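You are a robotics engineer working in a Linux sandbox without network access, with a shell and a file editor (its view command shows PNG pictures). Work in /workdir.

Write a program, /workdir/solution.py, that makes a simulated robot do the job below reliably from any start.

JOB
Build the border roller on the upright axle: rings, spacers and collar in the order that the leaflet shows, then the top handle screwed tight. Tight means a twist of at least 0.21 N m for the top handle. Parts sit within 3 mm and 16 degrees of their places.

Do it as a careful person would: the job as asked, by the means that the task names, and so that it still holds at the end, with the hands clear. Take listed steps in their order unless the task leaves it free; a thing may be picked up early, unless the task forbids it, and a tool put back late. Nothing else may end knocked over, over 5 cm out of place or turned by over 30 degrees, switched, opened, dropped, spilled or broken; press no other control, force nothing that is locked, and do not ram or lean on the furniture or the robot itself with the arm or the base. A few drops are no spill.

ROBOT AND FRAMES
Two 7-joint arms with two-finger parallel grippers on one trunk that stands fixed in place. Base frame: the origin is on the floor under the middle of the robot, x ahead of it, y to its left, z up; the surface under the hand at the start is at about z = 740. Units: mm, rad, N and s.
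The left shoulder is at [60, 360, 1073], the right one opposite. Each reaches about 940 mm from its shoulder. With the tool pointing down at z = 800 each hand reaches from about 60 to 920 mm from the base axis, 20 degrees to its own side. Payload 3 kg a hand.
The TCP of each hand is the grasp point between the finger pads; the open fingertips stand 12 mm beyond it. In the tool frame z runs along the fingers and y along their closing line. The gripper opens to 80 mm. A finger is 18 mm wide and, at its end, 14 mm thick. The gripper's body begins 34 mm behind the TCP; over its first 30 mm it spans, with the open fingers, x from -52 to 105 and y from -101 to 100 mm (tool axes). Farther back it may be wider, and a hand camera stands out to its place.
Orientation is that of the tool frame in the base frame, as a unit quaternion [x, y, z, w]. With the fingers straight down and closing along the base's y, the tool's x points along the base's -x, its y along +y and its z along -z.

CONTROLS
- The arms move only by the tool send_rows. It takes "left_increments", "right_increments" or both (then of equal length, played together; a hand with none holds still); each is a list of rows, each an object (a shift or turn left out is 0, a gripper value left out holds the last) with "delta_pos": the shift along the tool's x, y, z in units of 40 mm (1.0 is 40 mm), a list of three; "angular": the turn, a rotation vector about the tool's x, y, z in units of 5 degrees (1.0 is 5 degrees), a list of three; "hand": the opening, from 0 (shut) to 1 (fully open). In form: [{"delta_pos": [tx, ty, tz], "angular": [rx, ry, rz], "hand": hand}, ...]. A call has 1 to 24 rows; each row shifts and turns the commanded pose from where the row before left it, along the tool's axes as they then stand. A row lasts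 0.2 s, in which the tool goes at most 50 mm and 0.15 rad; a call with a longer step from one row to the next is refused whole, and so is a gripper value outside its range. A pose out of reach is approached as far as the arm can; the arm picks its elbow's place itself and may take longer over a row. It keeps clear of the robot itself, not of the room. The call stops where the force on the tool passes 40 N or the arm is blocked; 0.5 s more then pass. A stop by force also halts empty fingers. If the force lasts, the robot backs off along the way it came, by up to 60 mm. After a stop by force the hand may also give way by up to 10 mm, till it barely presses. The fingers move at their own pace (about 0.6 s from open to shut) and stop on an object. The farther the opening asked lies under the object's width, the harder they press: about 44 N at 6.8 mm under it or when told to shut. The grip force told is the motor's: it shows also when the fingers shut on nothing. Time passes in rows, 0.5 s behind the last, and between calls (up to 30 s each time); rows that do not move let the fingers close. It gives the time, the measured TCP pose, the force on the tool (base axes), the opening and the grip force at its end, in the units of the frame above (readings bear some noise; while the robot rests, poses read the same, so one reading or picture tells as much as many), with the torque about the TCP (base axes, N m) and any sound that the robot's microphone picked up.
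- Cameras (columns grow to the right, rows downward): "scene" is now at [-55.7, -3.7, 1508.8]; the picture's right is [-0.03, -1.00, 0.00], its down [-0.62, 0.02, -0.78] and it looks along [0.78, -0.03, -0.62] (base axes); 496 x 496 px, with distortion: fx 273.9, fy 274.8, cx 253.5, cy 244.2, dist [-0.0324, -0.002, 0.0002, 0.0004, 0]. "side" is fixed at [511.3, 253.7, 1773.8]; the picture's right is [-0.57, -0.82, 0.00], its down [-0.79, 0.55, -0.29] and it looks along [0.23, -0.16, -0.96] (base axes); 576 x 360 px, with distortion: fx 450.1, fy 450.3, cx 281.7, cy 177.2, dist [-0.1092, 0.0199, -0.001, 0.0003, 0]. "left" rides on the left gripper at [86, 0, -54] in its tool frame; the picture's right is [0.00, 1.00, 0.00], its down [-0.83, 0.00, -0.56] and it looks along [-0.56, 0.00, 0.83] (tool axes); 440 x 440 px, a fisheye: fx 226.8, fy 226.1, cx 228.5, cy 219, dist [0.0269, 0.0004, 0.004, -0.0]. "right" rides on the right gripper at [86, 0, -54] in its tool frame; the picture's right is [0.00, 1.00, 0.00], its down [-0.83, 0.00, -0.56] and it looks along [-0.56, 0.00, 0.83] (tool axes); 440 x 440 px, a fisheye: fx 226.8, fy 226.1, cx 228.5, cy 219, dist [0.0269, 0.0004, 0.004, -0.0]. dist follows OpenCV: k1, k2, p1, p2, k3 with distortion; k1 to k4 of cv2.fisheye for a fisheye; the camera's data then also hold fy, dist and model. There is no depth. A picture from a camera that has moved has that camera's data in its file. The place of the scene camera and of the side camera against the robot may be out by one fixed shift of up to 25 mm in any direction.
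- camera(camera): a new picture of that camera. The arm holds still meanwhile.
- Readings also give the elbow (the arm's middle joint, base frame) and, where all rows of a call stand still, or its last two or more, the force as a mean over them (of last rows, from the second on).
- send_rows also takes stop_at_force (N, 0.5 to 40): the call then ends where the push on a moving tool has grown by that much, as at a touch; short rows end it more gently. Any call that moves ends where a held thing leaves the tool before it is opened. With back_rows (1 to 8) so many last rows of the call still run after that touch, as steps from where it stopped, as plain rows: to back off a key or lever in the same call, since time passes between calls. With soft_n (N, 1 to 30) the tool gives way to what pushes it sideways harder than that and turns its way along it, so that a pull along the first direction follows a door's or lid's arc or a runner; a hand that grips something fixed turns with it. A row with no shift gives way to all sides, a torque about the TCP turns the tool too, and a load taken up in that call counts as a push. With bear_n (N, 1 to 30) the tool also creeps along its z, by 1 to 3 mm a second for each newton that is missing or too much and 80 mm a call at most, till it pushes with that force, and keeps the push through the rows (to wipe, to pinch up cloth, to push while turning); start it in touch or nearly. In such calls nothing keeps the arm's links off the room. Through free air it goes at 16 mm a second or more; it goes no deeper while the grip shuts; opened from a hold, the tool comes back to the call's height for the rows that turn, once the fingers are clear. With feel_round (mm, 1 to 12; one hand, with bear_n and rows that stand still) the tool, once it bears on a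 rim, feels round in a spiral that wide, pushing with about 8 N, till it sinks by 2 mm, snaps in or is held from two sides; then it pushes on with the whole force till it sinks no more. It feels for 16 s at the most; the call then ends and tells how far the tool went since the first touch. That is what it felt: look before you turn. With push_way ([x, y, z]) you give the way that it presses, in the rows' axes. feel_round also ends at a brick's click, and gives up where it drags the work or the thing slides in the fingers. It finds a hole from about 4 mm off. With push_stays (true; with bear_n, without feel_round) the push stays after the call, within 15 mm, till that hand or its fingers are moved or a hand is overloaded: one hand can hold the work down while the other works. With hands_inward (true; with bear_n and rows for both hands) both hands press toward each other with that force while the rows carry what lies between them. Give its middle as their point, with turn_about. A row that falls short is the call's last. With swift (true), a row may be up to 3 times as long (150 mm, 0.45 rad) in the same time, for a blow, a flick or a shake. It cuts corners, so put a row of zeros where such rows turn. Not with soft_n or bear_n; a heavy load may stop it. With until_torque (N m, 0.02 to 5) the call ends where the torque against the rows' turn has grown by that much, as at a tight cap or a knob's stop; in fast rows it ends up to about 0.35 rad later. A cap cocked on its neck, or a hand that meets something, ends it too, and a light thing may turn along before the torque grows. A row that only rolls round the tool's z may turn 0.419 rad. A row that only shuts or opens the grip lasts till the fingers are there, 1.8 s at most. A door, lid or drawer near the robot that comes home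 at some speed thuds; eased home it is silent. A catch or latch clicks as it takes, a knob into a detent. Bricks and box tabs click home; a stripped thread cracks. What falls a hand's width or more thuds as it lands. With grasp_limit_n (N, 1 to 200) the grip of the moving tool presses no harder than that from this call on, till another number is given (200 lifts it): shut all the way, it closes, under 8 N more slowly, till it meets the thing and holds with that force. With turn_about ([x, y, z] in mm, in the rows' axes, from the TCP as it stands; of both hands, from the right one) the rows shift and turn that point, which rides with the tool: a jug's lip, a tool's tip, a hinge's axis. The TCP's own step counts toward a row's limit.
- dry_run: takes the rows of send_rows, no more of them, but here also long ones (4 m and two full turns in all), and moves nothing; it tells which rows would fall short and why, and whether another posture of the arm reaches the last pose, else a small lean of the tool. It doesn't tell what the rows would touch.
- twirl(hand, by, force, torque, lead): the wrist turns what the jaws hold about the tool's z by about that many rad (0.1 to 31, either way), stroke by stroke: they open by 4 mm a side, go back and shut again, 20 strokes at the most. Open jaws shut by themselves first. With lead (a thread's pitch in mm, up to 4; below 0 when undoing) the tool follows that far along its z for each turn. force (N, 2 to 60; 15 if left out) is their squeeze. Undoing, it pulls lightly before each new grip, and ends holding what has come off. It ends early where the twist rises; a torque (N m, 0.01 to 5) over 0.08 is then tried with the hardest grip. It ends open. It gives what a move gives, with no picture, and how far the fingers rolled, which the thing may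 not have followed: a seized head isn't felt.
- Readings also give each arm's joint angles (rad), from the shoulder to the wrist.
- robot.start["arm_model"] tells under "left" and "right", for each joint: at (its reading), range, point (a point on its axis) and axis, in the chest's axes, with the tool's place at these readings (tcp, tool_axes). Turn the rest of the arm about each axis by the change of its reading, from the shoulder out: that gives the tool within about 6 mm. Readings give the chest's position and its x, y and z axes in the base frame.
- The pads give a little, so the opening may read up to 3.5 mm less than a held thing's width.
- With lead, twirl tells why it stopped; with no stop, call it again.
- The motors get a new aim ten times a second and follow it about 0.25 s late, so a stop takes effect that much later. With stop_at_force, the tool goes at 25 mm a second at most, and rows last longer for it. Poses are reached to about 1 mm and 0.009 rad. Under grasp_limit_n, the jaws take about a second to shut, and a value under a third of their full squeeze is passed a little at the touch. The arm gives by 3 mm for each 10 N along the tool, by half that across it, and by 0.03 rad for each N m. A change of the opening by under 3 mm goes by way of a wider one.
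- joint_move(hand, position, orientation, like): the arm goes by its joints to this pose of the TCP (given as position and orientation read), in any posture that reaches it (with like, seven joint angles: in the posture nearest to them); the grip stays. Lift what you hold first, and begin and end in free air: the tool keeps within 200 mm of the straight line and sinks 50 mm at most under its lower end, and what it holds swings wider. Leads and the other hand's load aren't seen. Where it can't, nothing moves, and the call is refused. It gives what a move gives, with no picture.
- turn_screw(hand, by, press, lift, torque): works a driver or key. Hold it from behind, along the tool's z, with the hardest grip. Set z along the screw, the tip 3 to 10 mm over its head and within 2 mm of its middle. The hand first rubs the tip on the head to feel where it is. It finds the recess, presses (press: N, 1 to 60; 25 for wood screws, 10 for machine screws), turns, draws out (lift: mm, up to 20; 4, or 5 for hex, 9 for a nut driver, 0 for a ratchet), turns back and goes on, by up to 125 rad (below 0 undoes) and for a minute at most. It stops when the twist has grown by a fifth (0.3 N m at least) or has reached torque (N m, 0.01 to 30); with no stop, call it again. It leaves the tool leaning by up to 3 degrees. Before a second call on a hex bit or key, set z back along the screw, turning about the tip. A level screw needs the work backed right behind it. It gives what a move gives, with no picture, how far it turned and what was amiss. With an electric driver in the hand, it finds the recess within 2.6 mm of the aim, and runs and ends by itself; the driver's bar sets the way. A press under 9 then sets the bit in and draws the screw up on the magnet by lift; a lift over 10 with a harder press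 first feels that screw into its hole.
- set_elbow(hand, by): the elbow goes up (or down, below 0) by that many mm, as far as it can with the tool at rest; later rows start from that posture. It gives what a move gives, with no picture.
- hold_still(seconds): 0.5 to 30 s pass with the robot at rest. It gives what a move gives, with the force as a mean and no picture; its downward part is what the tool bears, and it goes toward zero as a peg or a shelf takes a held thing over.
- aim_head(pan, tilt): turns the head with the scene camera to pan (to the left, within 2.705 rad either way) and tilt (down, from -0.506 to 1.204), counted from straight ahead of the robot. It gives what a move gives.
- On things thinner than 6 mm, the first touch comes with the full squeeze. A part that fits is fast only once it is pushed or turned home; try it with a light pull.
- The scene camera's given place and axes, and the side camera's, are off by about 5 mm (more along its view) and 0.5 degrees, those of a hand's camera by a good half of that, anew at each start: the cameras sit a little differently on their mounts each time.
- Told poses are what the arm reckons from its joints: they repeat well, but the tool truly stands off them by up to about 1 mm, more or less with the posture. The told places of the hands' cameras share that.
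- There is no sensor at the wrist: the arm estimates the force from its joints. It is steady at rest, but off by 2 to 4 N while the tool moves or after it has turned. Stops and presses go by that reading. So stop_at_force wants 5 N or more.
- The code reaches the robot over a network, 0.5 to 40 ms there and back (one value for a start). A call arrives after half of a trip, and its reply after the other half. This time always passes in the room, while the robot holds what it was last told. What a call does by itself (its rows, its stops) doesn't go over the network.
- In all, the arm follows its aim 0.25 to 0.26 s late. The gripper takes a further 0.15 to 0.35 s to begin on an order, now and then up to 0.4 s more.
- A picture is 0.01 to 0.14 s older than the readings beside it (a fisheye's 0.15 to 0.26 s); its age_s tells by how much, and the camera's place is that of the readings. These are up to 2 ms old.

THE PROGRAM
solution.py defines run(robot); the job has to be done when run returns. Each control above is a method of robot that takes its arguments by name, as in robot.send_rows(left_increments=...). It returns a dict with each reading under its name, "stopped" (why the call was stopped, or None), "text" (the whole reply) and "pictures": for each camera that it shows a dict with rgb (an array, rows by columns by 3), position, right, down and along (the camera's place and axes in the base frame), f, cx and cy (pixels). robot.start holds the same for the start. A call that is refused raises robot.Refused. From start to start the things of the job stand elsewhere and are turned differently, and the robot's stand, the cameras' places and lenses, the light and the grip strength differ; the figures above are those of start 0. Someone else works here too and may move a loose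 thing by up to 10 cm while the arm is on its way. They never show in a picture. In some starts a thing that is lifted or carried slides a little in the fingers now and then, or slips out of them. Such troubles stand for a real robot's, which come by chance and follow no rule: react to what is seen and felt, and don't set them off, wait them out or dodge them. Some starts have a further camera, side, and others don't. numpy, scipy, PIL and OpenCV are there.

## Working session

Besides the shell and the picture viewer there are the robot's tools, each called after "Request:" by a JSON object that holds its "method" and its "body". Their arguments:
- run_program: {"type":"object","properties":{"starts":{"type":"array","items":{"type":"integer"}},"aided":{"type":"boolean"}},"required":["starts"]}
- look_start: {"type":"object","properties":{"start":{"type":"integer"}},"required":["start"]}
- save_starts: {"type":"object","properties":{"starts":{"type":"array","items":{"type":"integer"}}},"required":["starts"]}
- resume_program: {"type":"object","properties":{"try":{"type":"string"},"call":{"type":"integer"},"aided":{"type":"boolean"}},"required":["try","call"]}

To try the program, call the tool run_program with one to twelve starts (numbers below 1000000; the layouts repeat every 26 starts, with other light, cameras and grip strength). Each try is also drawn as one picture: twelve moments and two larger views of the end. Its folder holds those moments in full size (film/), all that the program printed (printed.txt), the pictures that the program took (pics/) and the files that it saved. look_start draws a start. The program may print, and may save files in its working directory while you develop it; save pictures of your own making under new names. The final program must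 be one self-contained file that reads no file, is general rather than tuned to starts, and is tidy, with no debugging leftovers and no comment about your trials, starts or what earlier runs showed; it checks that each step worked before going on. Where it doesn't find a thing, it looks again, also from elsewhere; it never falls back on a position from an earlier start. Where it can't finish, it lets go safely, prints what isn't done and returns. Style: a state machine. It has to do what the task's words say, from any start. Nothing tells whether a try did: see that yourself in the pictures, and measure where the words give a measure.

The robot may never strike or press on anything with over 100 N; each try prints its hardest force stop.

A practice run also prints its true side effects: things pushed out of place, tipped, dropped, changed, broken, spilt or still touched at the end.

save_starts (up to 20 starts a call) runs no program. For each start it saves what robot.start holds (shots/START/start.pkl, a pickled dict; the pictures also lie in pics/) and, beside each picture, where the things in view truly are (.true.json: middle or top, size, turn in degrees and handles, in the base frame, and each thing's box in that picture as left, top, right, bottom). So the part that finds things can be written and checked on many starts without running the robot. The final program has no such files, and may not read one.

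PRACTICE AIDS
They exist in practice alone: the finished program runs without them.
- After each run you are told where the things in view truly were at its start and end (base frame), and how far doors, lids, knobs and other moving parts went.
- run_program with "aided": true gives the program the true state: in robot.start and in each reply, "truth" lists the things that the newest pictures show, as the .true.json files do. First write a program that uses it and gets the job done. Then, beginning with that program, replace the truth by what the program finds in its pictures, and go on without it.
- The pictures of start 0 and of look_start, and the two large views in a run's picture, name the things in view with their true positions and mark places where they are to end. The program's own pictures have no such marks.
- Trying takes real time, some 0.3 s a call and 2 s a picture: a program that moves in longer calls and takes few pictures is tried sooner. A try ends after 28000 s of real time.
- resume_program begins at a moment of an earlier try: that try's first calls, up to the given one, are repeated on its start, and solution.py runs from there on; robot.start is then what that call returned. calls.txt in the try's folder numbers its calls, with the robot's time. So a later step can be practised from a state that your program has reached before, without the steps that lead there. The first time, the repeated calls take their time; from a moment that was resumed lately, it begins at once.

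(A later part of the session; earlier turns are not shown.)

```bash
cd /workdir && ls && ls runs && cat src/a_head.py src/b_geom.py
```

```text
aided1.py
cam.py
e1.py
e2.py
e3.py
e4.py
mont.py
pics
runs
shots
show.py
solution.py
src
start0
summ.py
tplan.py
v
xlib.py
002_start1
004_start0
005_start0
006_start0
007_start0
008_start1
009_start0
009_start24
009_start4
010_start2
010_start9
011_start2
012_start2
import cv2
import numpy as np
from scipy.spatial.transform import Rotation

TABLE_Z = 740.0
SHOULDER = {'left': np.array([60.0, 360.0, 1073.0]), 'right': np.array([60.0, -360.0, 1073.0])}
MIRROR = {'left': 1.0, 'right': -1.0}
UPPER_ARM, FOREARM, FOREARM_SKEW = 326.6, 392.8, 0.2116
WRIST_BACK, WRIST_ASIDE = 207.0, 88.0
PITCH_LIMIT, ROLL_LIMITS = -0.55, (-3.62, 2.05)

# ---------------------------------------------------------------- reach and clearance

def rot_z(angle):
    c, s = np.cos(angle), np.sin(angle)
    return np.array([[c, -s, 0.0], [s, c, 0.0], [0.0, 0.0, 1.0]])


def heading_vector(heading):
    return np.array([np.cos(heading), np.sin(heading), 0.0])


def wrap(angle, period=2 * np.pi):
    return (angle + period / 2) % period - period / 2


def tool_axes(heading, lean):
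    """Tool axes (columns) with the camera towards `heading` and the fingers leaning that way."""
    c, s = np.cos(lean), np.sin(lean)
    return rot_z(heading) @ np.array([[c, 0.0, s], [0.0, -1.0, 0.0], [s, 0.0, -c]])


def bearing(side, point):
    """Direction of a point as seen from the shoulder."""
    return np.arctan2(point[1] - SHOULDER[side][1], point[0] - SHOULDER[side][0])


def posture(side, point, heading, lean):
    """The easiest arm posture for a pose as (strain, wrist, elbow), or None if there is none.

    Headings are not wrapped: they count the turns of the last joint.
    """
    axes, mirror = tool_axes(heading, lean), MIRROR[side]
    roll = mirror * (heading - bearing(side, point)) - np.pi + np.linspace(-1.5, 1.5, 61)
    link = np.cos(roll)[:, None] * axes[:, 0] + mirror * np.sin(roll)[:, None] * axes[:, 1]
    wrist = point - WRIST_BACK * axes[:, 2] + WRIST_ASIDE * link
    span = np.linalg.norm(wrist - SHOULDER[side], axis=1)
    along = (wrist - SHOULDER[side]) / span[:, None]
    fold = np.arccos(np.clip((FOREARM ** 2 + span ** 2 - UPPER_ARM ** 2) / (2 * FOREARM * span), -1, 1))
    ahead, aside = along @ axes[:, 2], -(along * link).sum(1)
    ratio = np.cos(fold + FOREARM_SKEW) / np.hypot(ahead, aside)
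    pitch = np.arctan2(aside, ahead) - np.arccos(np.clip(ratio, -1, 1))
    forearm = np.cos(pitch)[:, None] * axes[:, 2] - np.sin(pitch)[:, None] * link
    outward = along * (forearm * along).sum(1)[:, None] - forearm
    outward /= np.linalg.norm(outward, axis=1)[:, None] + 1e-9
    swivel = np.arccos(np.clip(outward[:, 2] / np.hypot(along[:, 0], along[:, 1]), -1, 1))
    slack = UPPER_ARM + FOREARM - span
    fits = ((ratio < 1) & (slack > 0) & (swivel < 1.0) & (pitch > PITCH_LIMIT)
            & (roll > ROLL_LIMITS[0]) & (roll < ROLL_LIMITS[1]))
    if not fits.any():
        return None
    strain = (4 * swivel ** 2 + 3 * np.exp(-np.maximum(slack, 0) / 10) + 2 * np.exp((PITCH_LIMIT - pitch) / 0.15)
              + 2 * np.exp((ROLL_LIMITS[0] - roll) / 0.15) + 2 * np.exp((roll - ROLL_LIMITS[1]) / 0.15))
    k = np.argmin(np.where(fits, strain, np.inf))
    elbow = wrist[k] + FOREARM * (np.sin(fold[k]) * outward[k] - np.cos(fold[k]) * along[k])
    return strain[k], wrist[k], elbow


def box_skin(xs, ys, zs, step=10.0):
    """Points on the faces of a box."""
    ticks = [np.linspace(a, b, int(np.ceil((b - a) / step)) + 1) for a, b in (xs, ys, zs)]
    points = np.stack(np.meshgrid(*ticks), -1).reshape(-1, 3)
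    return points[((points == points.min(0)) | (points == points.max(0))).any(1)]


def hand_skin():
    """Points on the hand without its fingers, in the tool frame."""
    flange = [(45 * np.cos(a), 45 * np.sin(a), z)
              for a in np.arange(0, 6.28, 0.3) for z in np.arange(-240, -100, 20)]
    return np.vstack([box_skin((-21, 21), (-101, 101), (-60, -34)),
                      box_skin((-27, 27), (-101, 101), (-110, -60), 14),
                      box_skin((-18, 18), (-105, 105), (-150, -110), 20),
                      box_skin((-52, -28), (-18, 18), (-82, -45)),
                      box_skin((76, 110), (-16, 16), (-85, -50)),
                      box_skin((28, 76), (-8, 8), (-100, -70)), flange])


def finger_skin(opening):
    """Points on both fingers, in the tool frame."""
    inner = opening / 2
    finger = np.vstack([box_skin((-9, 9), (inner, inner + 14), (-8, 12), 6),
                        box_skin((-10, 10), (inner + 8, inner + 27), (-34, -12), 8)])
    return np.vstack([finger, finger * [1, -1, 1]])


HAND_SKIN = hand_skin()


class Obstacles:
    """Upright posts (x, y, radius, top) and the leaflet, each with all the room below it."""

    def __init__(self, posts, leaflet):
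        self.posts, self.leaflet = np.array(posts, float), leaflet

    def gap(self, points):
        """How far each point is from the nearest obstacle."""
        aside = np.hypot(points[:, None, 0] - self.posts[:, 0], points[:, None, 1] - self.posts[:, 1])
        aside, above = aside - self.posts[:, 2], points[:, None, 2] - self.posts[:, 3]
        gaps = np.where((aside > 0) & (above > 0), np.hypot(aside, above), np.maximum(aside, above)).min(1)
        return gaps if self.leaflet is None else np.minimum(gaps, self.leaflet.gap(points))

    def clearance(self, side, point, axes, opening, wrist, elbow):
        """The least room round the fingers, and round the hand and forearm."""
        fingers = self.gap(point + finger_skin(opening) @ axes.T).min()
        skin = point + HAND_SKIN @ axes.T
        limb = wrist + np.linspace(0, 0.8, 9)[:, None] * (elbow - wrist)
        inward = MIRROR[side] * np.cross(wrist - elbow, [0, 0, 1.0])
        inward /= np.linalg.norm(inward)
        arm = self.gap(np.vstack([limb + k * inward for k in (-15, 30, 80)])).min() - 62
        return fingers, min(self.gap(skin).min(), skin[:, 2].min() - TABLE_Z, arm)
```

```bash
cd /workdir && cat aided1.py && cat e4.py && cat cam.py mont.py show.py
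```

```text
import pickle
np.set_printoptions(precision=1,suppress=True,linewidth=200)
rad=np.radians
LOG=[]
import builtins
OUT=open('out.txt','w')
def print(*a):
    builtins.print(*a,file=OUT,flush=True)
    if a and a[0] in('MOVED','LOST','SUM'): builtins.print(*a)
class Arm:
    def __init__(s,robot,side):
        s.robot,s.side=robot,side; s.reading=robot.start; s.heading=MIRROR[side]*np.pi; s.sync()
        q7=s.reading[side+'_joint angles'][6]
        s.heading+=2*np.pi*np.round((bearing(side,s.point)+MIRROR[side]*(q7+np.pi)-s.heading)/(2*np.pi))
    def measured(s):
        return np.array(s.reading[s.side+'_position']),Rotation.from_quat(s.reading[s.side+'_orientation']).as_matrix()
    def sync(s):
        s.point,s.axes=s.measured()
        h=np.arctan2(s.axes[0,1],-s.axes[1,1]); s.heading+=wrap(h-s.heading)
        s.lean=np.arctan2(s.axes[2,0],-s.axes[2,2])
    @property
    def width(s): return s.reading[s.side+'_gripper_width']
    def say(s,tag=''):
        p,R=s.measured(); r=s.reading; k=s.side
        print(f"t{r['time_s']} {tag} {k} {p} err {p-s.point} {np.degrees(Rotation.from_matrix(R@s.axes.T).as_rotvec())} F{r[k+'_force']} T{r[k+'_wrist_torque']} w{s.width} q{np.round(r[k+'_joint angles'],2).tolist()}", r['stopped'] or '', [(a,b) for a,b in r.items() if 'sound' in a or 'hear' in a] or '')
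    def go(s,point=None,heading=None,lean=None,opening=None,step=30,turn=0.12,tag='',**opt):
        point=s.point if point is None else np.array(point,float)
        heading=s.heading if heading is None else heading; lean=s.lean if lean is None else lean
        n=int(max(1,np.ceil(np.linalg.norm(point-s.point)/step),np.ceil(np.hypot(heading-s.heading,lean-s.lean)/turn)))
        way=[(s.point+(point-s.point)*f,s.heading+(heading-s.heading)*f,s.lean+(lean-s.lean)*f) for f in np.arange(1,n+1)/n]
        for i in range(0,n,24):
            rows=[]
            for p,h,l in way[i:i+24]:
                R=tool_axes(h,l)
                row={'delta_pos':(s.axes.T@(p-s.point)/40).tolist(),'angular':(Rotation.from_matrix(s.axes.T@R).as_rotvec()/rad(5)).tolist()}
                if opening is not None: row['hand']=opening/80
                rows.append(row); s.point,s.heading,s.lean,s.axes=p,h,l,R
            s.reading=s.robot.send_rows(**{s.side+'_increments':rows},**opt); s.say(tag)
            if s.reading['stopped'] or np.linalg.norm(s.measured()[0]-s.point)>4:
                s.sync(); return False
            if i+24>=n: s.point=s.measured()[0]
        return True
    def grip(s,w,**opt):
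        s.reading=s.robot.send_rows(**{s.side+'_increments':[{'hand':w/80}]},**opt); s.say('grip')
    def look(s,tag,part=None):
        r=s.robot.camera(camera=s.side); P=r['pictures'][s.side]
        LOG.append((tag,s.side,P,{k:v for k,v in s.reading.items() if k not in('pictures','text')},r.get('truth'),part))
        for t in r['truth']:
            if not any(k in t['name'] for k in ('pattern ring','spacer','collar','top handle','roller')): continue
            c=[o for o in WORLD if o['name']==t['name']]
            if not c: WORLD.append(t); continue
            o=min(c,key=lambda o:np.linalg.norm(np.array(o['centre'])-t['centre']))
            d=np.linalg.norm(np.array(o['centre'])-t['centre'])
            if 'spacer' in t['name'] and len(c)<2 and d>120: WORLD.append(t); continue
            if part is not None and part['name']==t['name'] and 'spacer' in t['name'] and tag in('lifted','over'):
                if np.linalg.norm(t['centre']-s.point)<30: part.update(t)
                continue
            if d>1.5 and t['centre'][2]<780 and tag not in('lifted',): print('MOVED',t['name'],o['centre'],t['centre'],t['tilt'])
            o.update(t)
        return r
WORLD=[]
class Leaf:
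    def __init__(s,t):
        s.n=heading_vector(rad(t['yaw']+90)); s.c=np.array([*t['centre'][:2],740.])-96*s.n
    def gap(s,P):
        d=P-s.c; a=d@s.n; l=np.abs(d@np.cross(s.n,[0,0,1]))-210
        return np.maximum(np.maximum(l,d[:,2]-265),d[:,2]*0.452-a*0.892)
def gpoint(c,h,l,handle):
    if handle: return np.array([c[0],c[1],790.])
    g=c+(9*np.cos(l)-12*np.sin(l))*heading_vector(h); g[2]=741+9*np.sin(l)+12*np.cos(l); return g
def plan(t,top):
    T=[o for o in WORLD if o is not t and 'axle' not in o['name'] and 'leaf' not in o['name'] and o['centre'][2]<790]
    posts=[(o['centre'][0],o['centre'][1],o['size'][0]/2,o['foot_top_z'][1]) for o in T]
    posts+=[(777,10,33,792),(777,10,26,top),(777,10,8,947),(777,10,46,748),(777,50,12,750),(777,-30,12,750)]
    lf=[o for o in WORLD if 'leaf' in o['name']]
    ob=Obstacles(posts,Leaf(lf[0]) if lf else None); best=None; c=np.array(t['centre'],float); hd='handle' in t['name']
    for side in SHOULDER:
        if np.hypot(*(c-SHOULDER[side])[:2])>890: continue
        for rel in (np.radians(np.arange(-60,330,6)) if not hd else MIRROR[side]*(rad(t['yaw']-90)-bearing(side,c))%rad(60)+rad(60)*np.arange(-1,6)):
            h=bearing(side,c)+MIRROR[side]*rel
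            for l in np.radians([10,15,20,25,30,35,40,45]):
                g=gpoint(c,h,l,hd); P=posture(side,g,h,l)
                if P is None: continue
                cost=P[0]+((np.degrees(l)-(20 if hd else 30))/15)**2+(2 if rel>2 else 0)
                if best and cost>best[0]: continue
                f,b=ob.clearance(side,g,tool_axes(h,l),t['size'][0]+14,P[1],P[2])
                if f<2 or b<4: continue
                cost+=3*np.exp(-(f-2)/4)+3*np.exp(-(b-4)/6)
                if best is None or cost<best[0]: best=(cost,side,h,l,np.degrees(rel),f,b)
    return best
def travel(A,p,h,l,**k):
    m=MIRROR[A.side]; r0=m*(A.heading-bearing(A.side,A.point)); r1=m*(h-bearing(A.side,p))
    if max(r0,r1)>rad(100) and abs(r0-r1)>rad(60):
        st=np.array([700,m*270,1020.]); b=bearing(A.side,st)
        A.go(st,b+m*np.clip(r0,rad(-10),rad(280)),0); A.go(st,b+m*np.clip(r1,rad(-10),rad(280)),0,turn=0.14)
    return A.go(p,h,l,**k)
def park(A): travel(A,np.array([740,MIRROR[A.side]*400,1020.]),0,rad(20))
def run(robot):
    try: job(robot)
    finally: pickle.dump(LOG,open('log.pkl','wb'))
def job(robot):
    arms={k:Arm(robot,k) for k in SHOULDER}
    for k,A in arms.items():
        m=MIRROR[k]; A.look('start')
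        travel(A,np.array([700,m*330,1030.]),0,rad(30)); A.look('survey')
        A.go([820,m*330,1000],0,rad(35)); A.look('survey')
        A.go([760,m*140,1020],-m*rad(10),rad(50)); A.look('survey')
        a=np.array([777,10,975.]); A.go(a+[0,0,30],bearing(k,a),rad(30)); A.go(a); A.look('axle')
        A.go(a+[0,0,10],bearing(k,a)+m*rad(50),rad(25)); A.look('axle')
        park(A)
    top=816; last=None
    for name in ['line','short','wave','long','dot','long','diamond','short','bar','collar','handle']:
        C=[o for o in WORLD if name in o['name'] and o['centre'][2]<790 and 'leaf' not in o['name'] and not o.get('done')]
        t=max(C,key=lambda o:(plan(o,top) or [0])[0]); hd=name=='handle'
        for attempt in range(4):
            pl=plan(t,top); print('PLAN',name,t['centre'],pl and (pl[1],np.array([pl[0],np.degrees(pl[3]),*pl[4:]])))
            if pl is None: return
            _,side,h,l=pl[:4]; A=arms[side]
            if last and last is not A: park(last)
            last=A; c=np.array(t['centre'],float); g=gpoint(c,h,l,hd)
            A.go([*A.point[:2],max(A.point[2],995)])
            travel(A,np.array([g[0],g[1],995]),h,l,opening=t['size'][0]+14)
            A.go(g+[0,0,70]); A.look('hover',t)
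            if np.linalg.norm(c-t['centre'])>1.5: continue
            A.go(g+[0,0,20],step=5,stop_at_force=7); A.look('near',t)
            if np.linalg.norm(c-t['centre'])>1.5: continue
            ok=A.go(g,step=3,stop_at_force=7); A.look('at',t)
            if np.linalg.norm(c-t['centre'])>1.5 or not ok: continue
            A.grip(0); A.go(g+[0,0,30],step=10); A.look('lifted',t); print('HELD',t['centre'],t['yaw'],t['tilt'])
            A.go([g[0],g[1],1030 if hd else 995])
            a=np.array([777,10,0.]); b=bearing(side,a)+MIRROR[side]*rad(12)
            h2=b+wrap(h+rad(-90-t['yaw'])-b,rad(60))
            if hd: h2=bearing(side,a)+rad(20)
            off=rot_z(h2-h)@(g-[c[0],c[1],740]); a=a+off
            travel(A,a+[0,0,980],h2,l)
            A.go(a+[0,0,953],step=10); A.look('over',t); print('OVER',t['centre'],t['yaw'],t['tilt']); (t['tilt']>1 or np.linalg.norm(np.array(t['centre'])-[777,10,953+t['size'][2]/2])>2.6) and print('SUM','slid',name,t['centre'],t['tilt'])
            if A.width<10: print('LOST',name,A.reading['time_s']); A.go(a+[0,0,990],opening=70); A.look('lost'); robot.hold_still(seconds=3); A.look('lost'); return
            a[:2]+=np.array([777,10])-t['centre'][:2] if np.abs(np.array([777,10])-t['centre'][:2]).max()>1.5 else 0
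            if hd:
                A.go(a+[0,0,935],step=1,stop_at_force=5,tag='seat'); A.look('seat',t); screw(A,t); return
            end=max(top+1,906-off[2])
            ok=A.go(a+[0,0,end],step=3,stop_at_force=7,tag='down'); A.look('down',t)
            A.grip(t['size'][0]+14); A.go(a+[0,0,960]); A.look('after',t); print('END',t['centre'],t['yaw'],t['tilt'])
            t['done']=True; top+=t['size'][2]
            break

def screw(A,t):
    a=np.array([777,10,0.]); h0=A.heading; k=A.side
    for n in range(45):
        down=A.axes.T@[0,0,-1.]
        rows=[{'angular':(down*2).tolist()}]*6
        A.reading=A.robot.send_rows(**{k+'_increments':rows},bear_n=4,push_way=down.tolist(),until_torque=0.3); A.sync(); A.say('TURN')
        T=[o for o in A.reading['truth'] if 'top handle' in o['name']]
        print('H',n,np.degrees(A.heading-h0),[(o['centre'],o['yaw'],o['tilt']) for o in T])
        if A.reading['stopped']: print('SUM','stop',n,A.reading['stopped'][:200]); print(A.reading['text']); break
        A.grip(40); A.go(heading=h0,turn=0.145); A.grip(0)
    A.grip(50); A.look('screwed',t); A.go(A.point+[0,0,50]); A.look('end',t)
def job(robot):
    robot.start=robot.hold_still(seconds=0.5)
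    A=Arm(robot,'right'); A.look('x'); h0=A.heading; k=A.side; A.say(); l0=A.lean
    p0=A.point.copy()
    def tz(n):
        T=np.array([robot.hold_still(seconds=0.5)['right_wrist_torque'] for _ in range(n)])
        return np.round(T[:,2],2).tolist()
    def H(n):
        T=[o for o in A.reading['truth'] if 'top handle' in o['name'] or 'axle' in o['name']]
        print('H',n,round(np.degrees(np.arctan2(A.measured()[1][0,1],-A.measured()[1][1,1])-h0),1),[(o['centre'],o['yaw'],o['tilt']) for o in T],A.reading['right_wrist_torque'][2],A.width,A.reading.get('heard'),A.reading['stopped'])
    for n in range(23):
        z=p0-[0,0,0.21*n]
        A.go(z-[0,0,0.7],h0-rad(60),l0,turn=0.145,until_torque=0.3); H(n)
        A.grip(38); A.go(z-[0,0,0.21],h0,l0,turn=0.145); A.grip(0)
    print('H rest',tz(8))
    for n in range(23,27):
        for j in range(1,13):
            A.go(z-[0,0,0.7],h0-rad(5*j),l0,turn=0.05); H(n); print('H  ',tz(2))
            if A.reading.get('heard'): return
        A.grip(38); A.go(z-[0,0,0.21],h0,l0,turn=0.145); A.grip(0); print('H rest',tz(3))
import numpy as np, cv2
def proj(P,X):
    X=np.asarray(X,float)-P['position']
    A=np.array([P['right'],P['down'],P['along']])
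    c=X@A.T
    if P['model']=='fisheye':
        r=np.hypot(c[...,0],c[...,1])+1e-12
        t=np.arctan2(r,c[...,2]); k=P['dist']; t2=t*t
        d=t*(1+t2*(k[0]+t2*(k[1]+t2*(k[2]+t2*k[3]))))/r
        u,v=c[...,0]*d,c[...,1]*d
    else:
        x,y=c[...,0]/c[...,2],c[...,1]/c[...,2]; k=P['dist']; r2=x*x+y*y
        g=1+r2*(k[0]+r2*(k[1]+r2*k[4]))
        u=x*g+2*k[2]*x*y+k[3]*(r2+2*x*x); v=y*g+k[2]*(r2+2*y*y)+2*k[3]*x*y
    return np.stack([P['cx']+P['f']*u,P['cy']+P['fy']*v],-1)
def plane(P,c,ex,ey,half,res):
    g=np.arange(-half,half+res/2,res)
    X=np.asarray(c,float)+g[None,:,None]*np.array(ex)+g[:,None,None]*np.array(ey)
    uv=proj(P,X).astype(np.float32)
    return cv2.remap(P['rgb'][...,::-1].copy(),uv[...,0],uv[...,1],cv2.INTER_CUBIC)
def grid(im,half,res,step=5):
    im=im.copy()
    for a in np.arange(-half//step*step,half+1,step):
        for b in np.arange(-half//step*step,half+1,step):
            cv2.circle(im,(int((a+half)/res),int((b+half)/res)),2 if a==0 and b==0 else 1,(0,0,255) if a==0 or b==0 else (255,255,255),-1)
    return im
import cv2,numpy as np,sys
def mont(ims,cols,name):
    h=max(i.shape[0] for i in ims);w=max(i.shape[1] for i in ims)
    rows=(len(ims)+cols-1)//cols
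    o=np.zeros((rows*h,cols*w,3),np.uint8)
    for k,i in enumerate(ims):
        if i.ndim==2:i=np.dstack([i]*3)
        o[k//cols*h:k//cols*h+i.shape[0],k%cols*w:k%cols*w+i.shape[1]]=i
    cv2.imwrite(name,o)
import pickle,sys
from mont import *
run=sys.argv[1]; L=pickle.load(open(f'runs/{run}/log.pkl','rb'))
idx=[int(a) for a in sys.argv[3:]] or range(len(L))
ims=[]
for i in idx:
    im=L[i][2]['rgb'][...,::-1].copy(); cv2.putText(im,f'{i} {L[i][0]}',(5,20),0,.6,(0,255,255),2); ims.append(im)
mont(ims,int(sys.argv[2]),'v/a.png')
```

```bash
cd /workdir && ls runs/012_start2 && tail -60 runs/012_start2/out.txt
```

```text
calls.txt
film
film.png
log.pkl
out.txt
pics
printed.txt
solution.py
H   [-0.32, -0.28]
t634.8  right [776.6  10.  977.3] err [-0.1 -0.3 -4.9] [0.  0.6 0.7] F[-0.5, 1.2, 6.3] T[0.02, 0.47, -0.07] w23.7 q[0.22, 0.77, 0.38, 1.35, -0.61, 0.72, -2.44]  
H 25 -39.3 [([779.0, 11.0, 966.0], 96.0, 1), ([778.0, 10.0, 845.0], -89.0, 1)] -0.07 23.7 None None
H   [-0.15, -0.15]
t637.7  right [776.   10.7 977.1] err [-0.7  0.4 -5.1] [-0.2  0.1  0.7] F[-2.0, -0.6, 0.8] T[0.17, 0.29, 0.17] w23.7 q[0.26, 0.76, 0.34, 1.34, -0.63, 0.75, -2.33]  
H 25 -44.3 [([779.0, 11.0, 966.0], 92.0, 0), ([778.0, 10.0, 845.0], -93.0, 0)] 0.17 23.7 None None
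H   [0.2, 0.22]
t640.7  right [776.2  10.4 977.1] err [-0.5  0.1 -5.1] [-0.2  0.2  0.6] F[-4.7, 0.1, 0.1] T[0.18, 0.02, 0.67] w24.1 q[0.29, 0.77, 0.31, 1.31, -0.63, 0.78, -2.24]  
H 25 -49.4 [([778.0, 10.0, 966.0], 91.0, 0), ([777.0, 10.0, 845.0], -94.0, 0)] 0.67 24.1 None None
H   [0.53, 0.46]
t643.6  right [776.6  10.3 977.4] err [-0.1  0.  -4.8] [-0.   0.1 -0.1] F[-2.6, -0.2, -5.8] T[0.51, 0.41, 0.6] w24.8 q[0.32, 0.78, 0.28, 1.28, -0.63, 0.83, -2.14]  
H 25 -55.1 [([777.0, 10.0, 966.0], 90.0, 0), ([777.0, 10.0, 845.0], -94.0, 0)] 0.6 24.8 None None
H   [0.52, 0.47]
t646.6  right [776.8  10.1 978.1] err [ 0.1 -0.2 -4.1] [0.  0.3 0.2] F[-0.5, 3.0, -11.0] T[0.14, 0.26, 0.57] w25.5 q[0.35, 0.79, 0.26, 1.25, -0.63, 0.88, -2.06]  
H 25 -59.8 [([777.0, 10.0, 966.0], 90.0, 0), ([777.0, 10.0, 846.0], -94.0, 0)] 0.57 25.5 None None
H   [0.54, 0.51]
t650.2 grip right [776.6  10.2 978.3] err [-0.2  0.1  0.2] [-0.2 -0.1 -0. ] F[1.0, -0.2, -0.1] T[-0.35, 0.13, 0.0] w37.7 q[0.35, 0.79, 0.26, 1.25, -0.63, 0.88, -2.06]  
t652.3  right [777.9   8.4 996.2] err [ 1.2 -1.9 13.5] [-0.2 -1.1 -1.4] F[0.4, 1.5, 0.1] T[-0.26, 0.09, -0.03] w37.7 q[-0.04, 0.83, 0.69, 1.37, -0.51, 0.69, -3.25]  
t653.4 grip right [778.    8.4 996.5] err [0.1 0.  0.3] [0.1 0.6 0.1] F[0.8, 1.5, 0.4] T[-0.14, 0.25, 0.12] w25.9 q[-0.04, 0.83, 0.69, 1.36, -0.5, 0.7, -3.25]  
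H rest [0.11, 0.11, 0.09]
t657.4  right [777.   10.6 995.3] err [ 0.3  0.3 13.1] [ 0.6 -0.6  0.6] F[0.3, -2.5, 20.3] T[0.19, 0.11, 0.27] w25.9 q[-0.03, 0.82, 0.67, 1.37, -0.5, 0.67, -3.18]  
H 26 -4.4 [([777.0, 11.0, 966.0], 90.0, 0), ([777.0, 11.0, 845.0], -93.0, 0)] 0.27 25.9 None None
H   [0.22, 0.18]
t660.3  right [777.3  11.3 988.7] err [0.6 1.  6.5] [ 0.6 -0.4  0.4] F[0.2, -4.6, 29.4] T[0.17, 0.1, 0.5] w26.6 q[0.01, 0.81, 0.62, 1.38, -0.52, 0.66, -3.07]  
H 26 -9.6 [([777.0, 11.0, 966.0], 89.0, 0), ([777.0, 11.0, 845.0], -94.0, 0)] 0.5 26.6 None None
H   [0.46, 0.38]
t663.3  right [777.   10.3 984.2] err [0.3 0.  2. ] [-0.3  0.1 -0.4] F[3.0, -1.8, 31.9] T[0.13, 0.53, 0.43] w27.0 q[0.05, 0.8, 0.56, 1.38, -0.54, 0.66, -2.94]  
H 26 -15.4 [([777.0, 10.0, 966.0], 89.0, 0), ([777.0, 10.0, 845.0], -94.0, 0)] 0.43 27.0 None None
H   [0.35, 0.33]
t666.2  right [776.7  10.5 980.3] err [ 0.   0.2 -1.9] [-0.1  0.1 -0.6] F[2.8, -1.3, 30.9] T[-0.07, 0.35, 0.21] w27.0 q[0.09, 0.79, 0.52, 1.38, -0.56, 0.66, -2.83]  
H 26 -20.6 [([777.0, 11.0, 966.0], 89.0, 0), ([777.0, 10.0, 845.0], -93.0, 0)] 0.21 27.0 None None
H   [0.21, 0.18]
t669.2  right [776.8  10.7 979. ] err [ 0.1  0.4 -3.2] [-0.5  0.5 -0.8] F[2.2, -0.9, 25.5] T[0.04, 0.45, -0.04] w26.6 q[0.13, 0.78, 0.47, 1.37, -0.57, 0.68, -2.72]  
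H 26 -25.8 [([777.0, 11.0, 966.0], 89.0, 0), ([777.0, 10.0, 845.0], -93.0, 0)] -0.04 26.6 None None
H   [-0.08, -0.08]
t672.1  right [776.   10.5 978. ] err [-0.7  0.2 -4.2] [-0.1  0.6 -0.9] F[2.9, 1.1, 18.1] T[-0.02, 0.5, -0.15] w26.3 q[0.16, 0.77, 0.44, 1.37, -0.58, 0.69, -2.61]  
H 26 -30.9 [([777.0, 10.0, 966.0], 89.0, 0), ([777.0, 10.0, 845.0], -93.0, 0)] -0.15 26.3 None None
H   [-0.14, -0.09]
t675.1  right [775.7  10.5 977.7] err [-1.   0.2 -4.5] [-0.1  0.4  0.1] F[1.3, 0.7, 12.6] T[0.08, 0.44, -0.03] w25.5 q[0.19, 0.76, 0.4, 1.36, -0.6, 0.7, -2.52]  
H 26 -34.9 [([777.0, 10.0, 966.0], 89.0, 0), ([777.0, 10.0, 845.0], -93.0, 0)] -0.03 25.5 None None
H   [-0.04, -0.02]
t678.0  right [776.2  10.5 977.6] err [-0.5  0.2 -4.6] [-0.2  0.5 -0.2] F[-0.8, 0.2, 6.4] T[0.21, 0.33, -0.1] w23.7 q[0.23, 0.76, 0.36, 1.34, -0.61, 0.73, -2.42]  
H 26 -40.2 [([779.0, 11.0, 966.0], 95.0, 1), ([778.0, 10.0, 845.0], -88.0, 1)] -0.1 23.7 None None
H   [-0.11, -0.11]
t681.0  right [777.    9.4 977.9] err [ 0.3 -0.9 -4.3] [0.  0.4 0.1] F[0.6, 1.2, 0.1] T[0.31, 0.63, -0.03] w23.7 q[0.26, 0.76, 0.34, 1.33, -0.61, 0.75, -2.33]  
H 26 -44.9 [([780.0, 10.0, 966.0], 91.0, 1), ([778.0, 10.0, 845.0], -91.0, 1)] -0.03 23.7 None None
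H   [-0.06, -0.04]
t683.9  right [775.8  10.6 977.8] err [-0.9  0.3 -4.4] [-0.4 -0.2  0.9] F[-2.4, 2.1, -3.0] T[0.19, 0.34, 0.61] w23.7 q[0.29, 0.76, 0.3, 1.32, -0.63, 0.78, -2.24]  
H 26 -49.1 [([779.0, 11.0, 966.0], 89.0, 0), ([778.0, 10.0, 845.0], -93.0, 0)] 0.61 23.7 None None
H   [0.42, 0.39]
t687.1  right [776.1  10.2 978.2] err [-0.6 -0.1 -4. ] [-0.1  0.3  0.1] F[-2.7, 1.9, -6.9] T[0.2, 0.37, 0.6] w24.4 q[0.32, 0.78, 0.28, 1.28, -0.62, 0.83, -2.15]  
H 26 -54.9 [([778.0, 10.0, 966.0], 88.0, 0), ([777.0, 10.0, 846.0], -94.0, 0)] 0.6 24.4 None None
H   [0.39, 0.39]
t690.0  right [777.   10.1 978.8] err [ 0.3 -0.2 -3.4] [-0.1  0.1  0. ] F[-2.0, 2.9, -11.4] T[0.23, 0.4, 0.4] w25.5 q[0.35, 0.79, 0.25, 1.25, -0.62, 0.87, -2.06]  
H 26 -60.0 [([778.0, 10.0, 966.0], 88.0, 0), ([777.0, 10.0, 846.0], -94.0, 0)] 0.4 25.5 None None
H   [0.36, 0.31]
t693.6 grip right [776.9  10.  979.1] err [-0.1 -0.1  0.3] [-0.2  0.2 -0.5] F[2.1, 0.4, 0.3] T[-0.04, 0.53, -0.07] w38.5 q[0.36, 0.79, 0.25, 1.24, -0.63, 0.88, -2.05]  
t695.7  right [778.9   8.8 995.6] err [ 2.2 -1.5 12.9] [ 0.3 -0.7 -0.8] F[1.9, -1.0, 1.1] T[-0.04, 0.28, 0.01] w38.5 q[-0.04, 0.83, 0.69, 1.36, -0.49, 0.69, -3.27]  
t696.8 grip right [778.4   9.3 995.7] err [-0.5  0.5  0.1] [ 0.1  0.1 -0.5] F[1.4, -1.0, 1.1] T[0.2, 0.23, -0.1] w25.5 q[-0.04, 0.83, 0.69, 1.36, -0.49, 0.69, -3.26]  
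H rest [-0.09, -0.09, -0.08]
```

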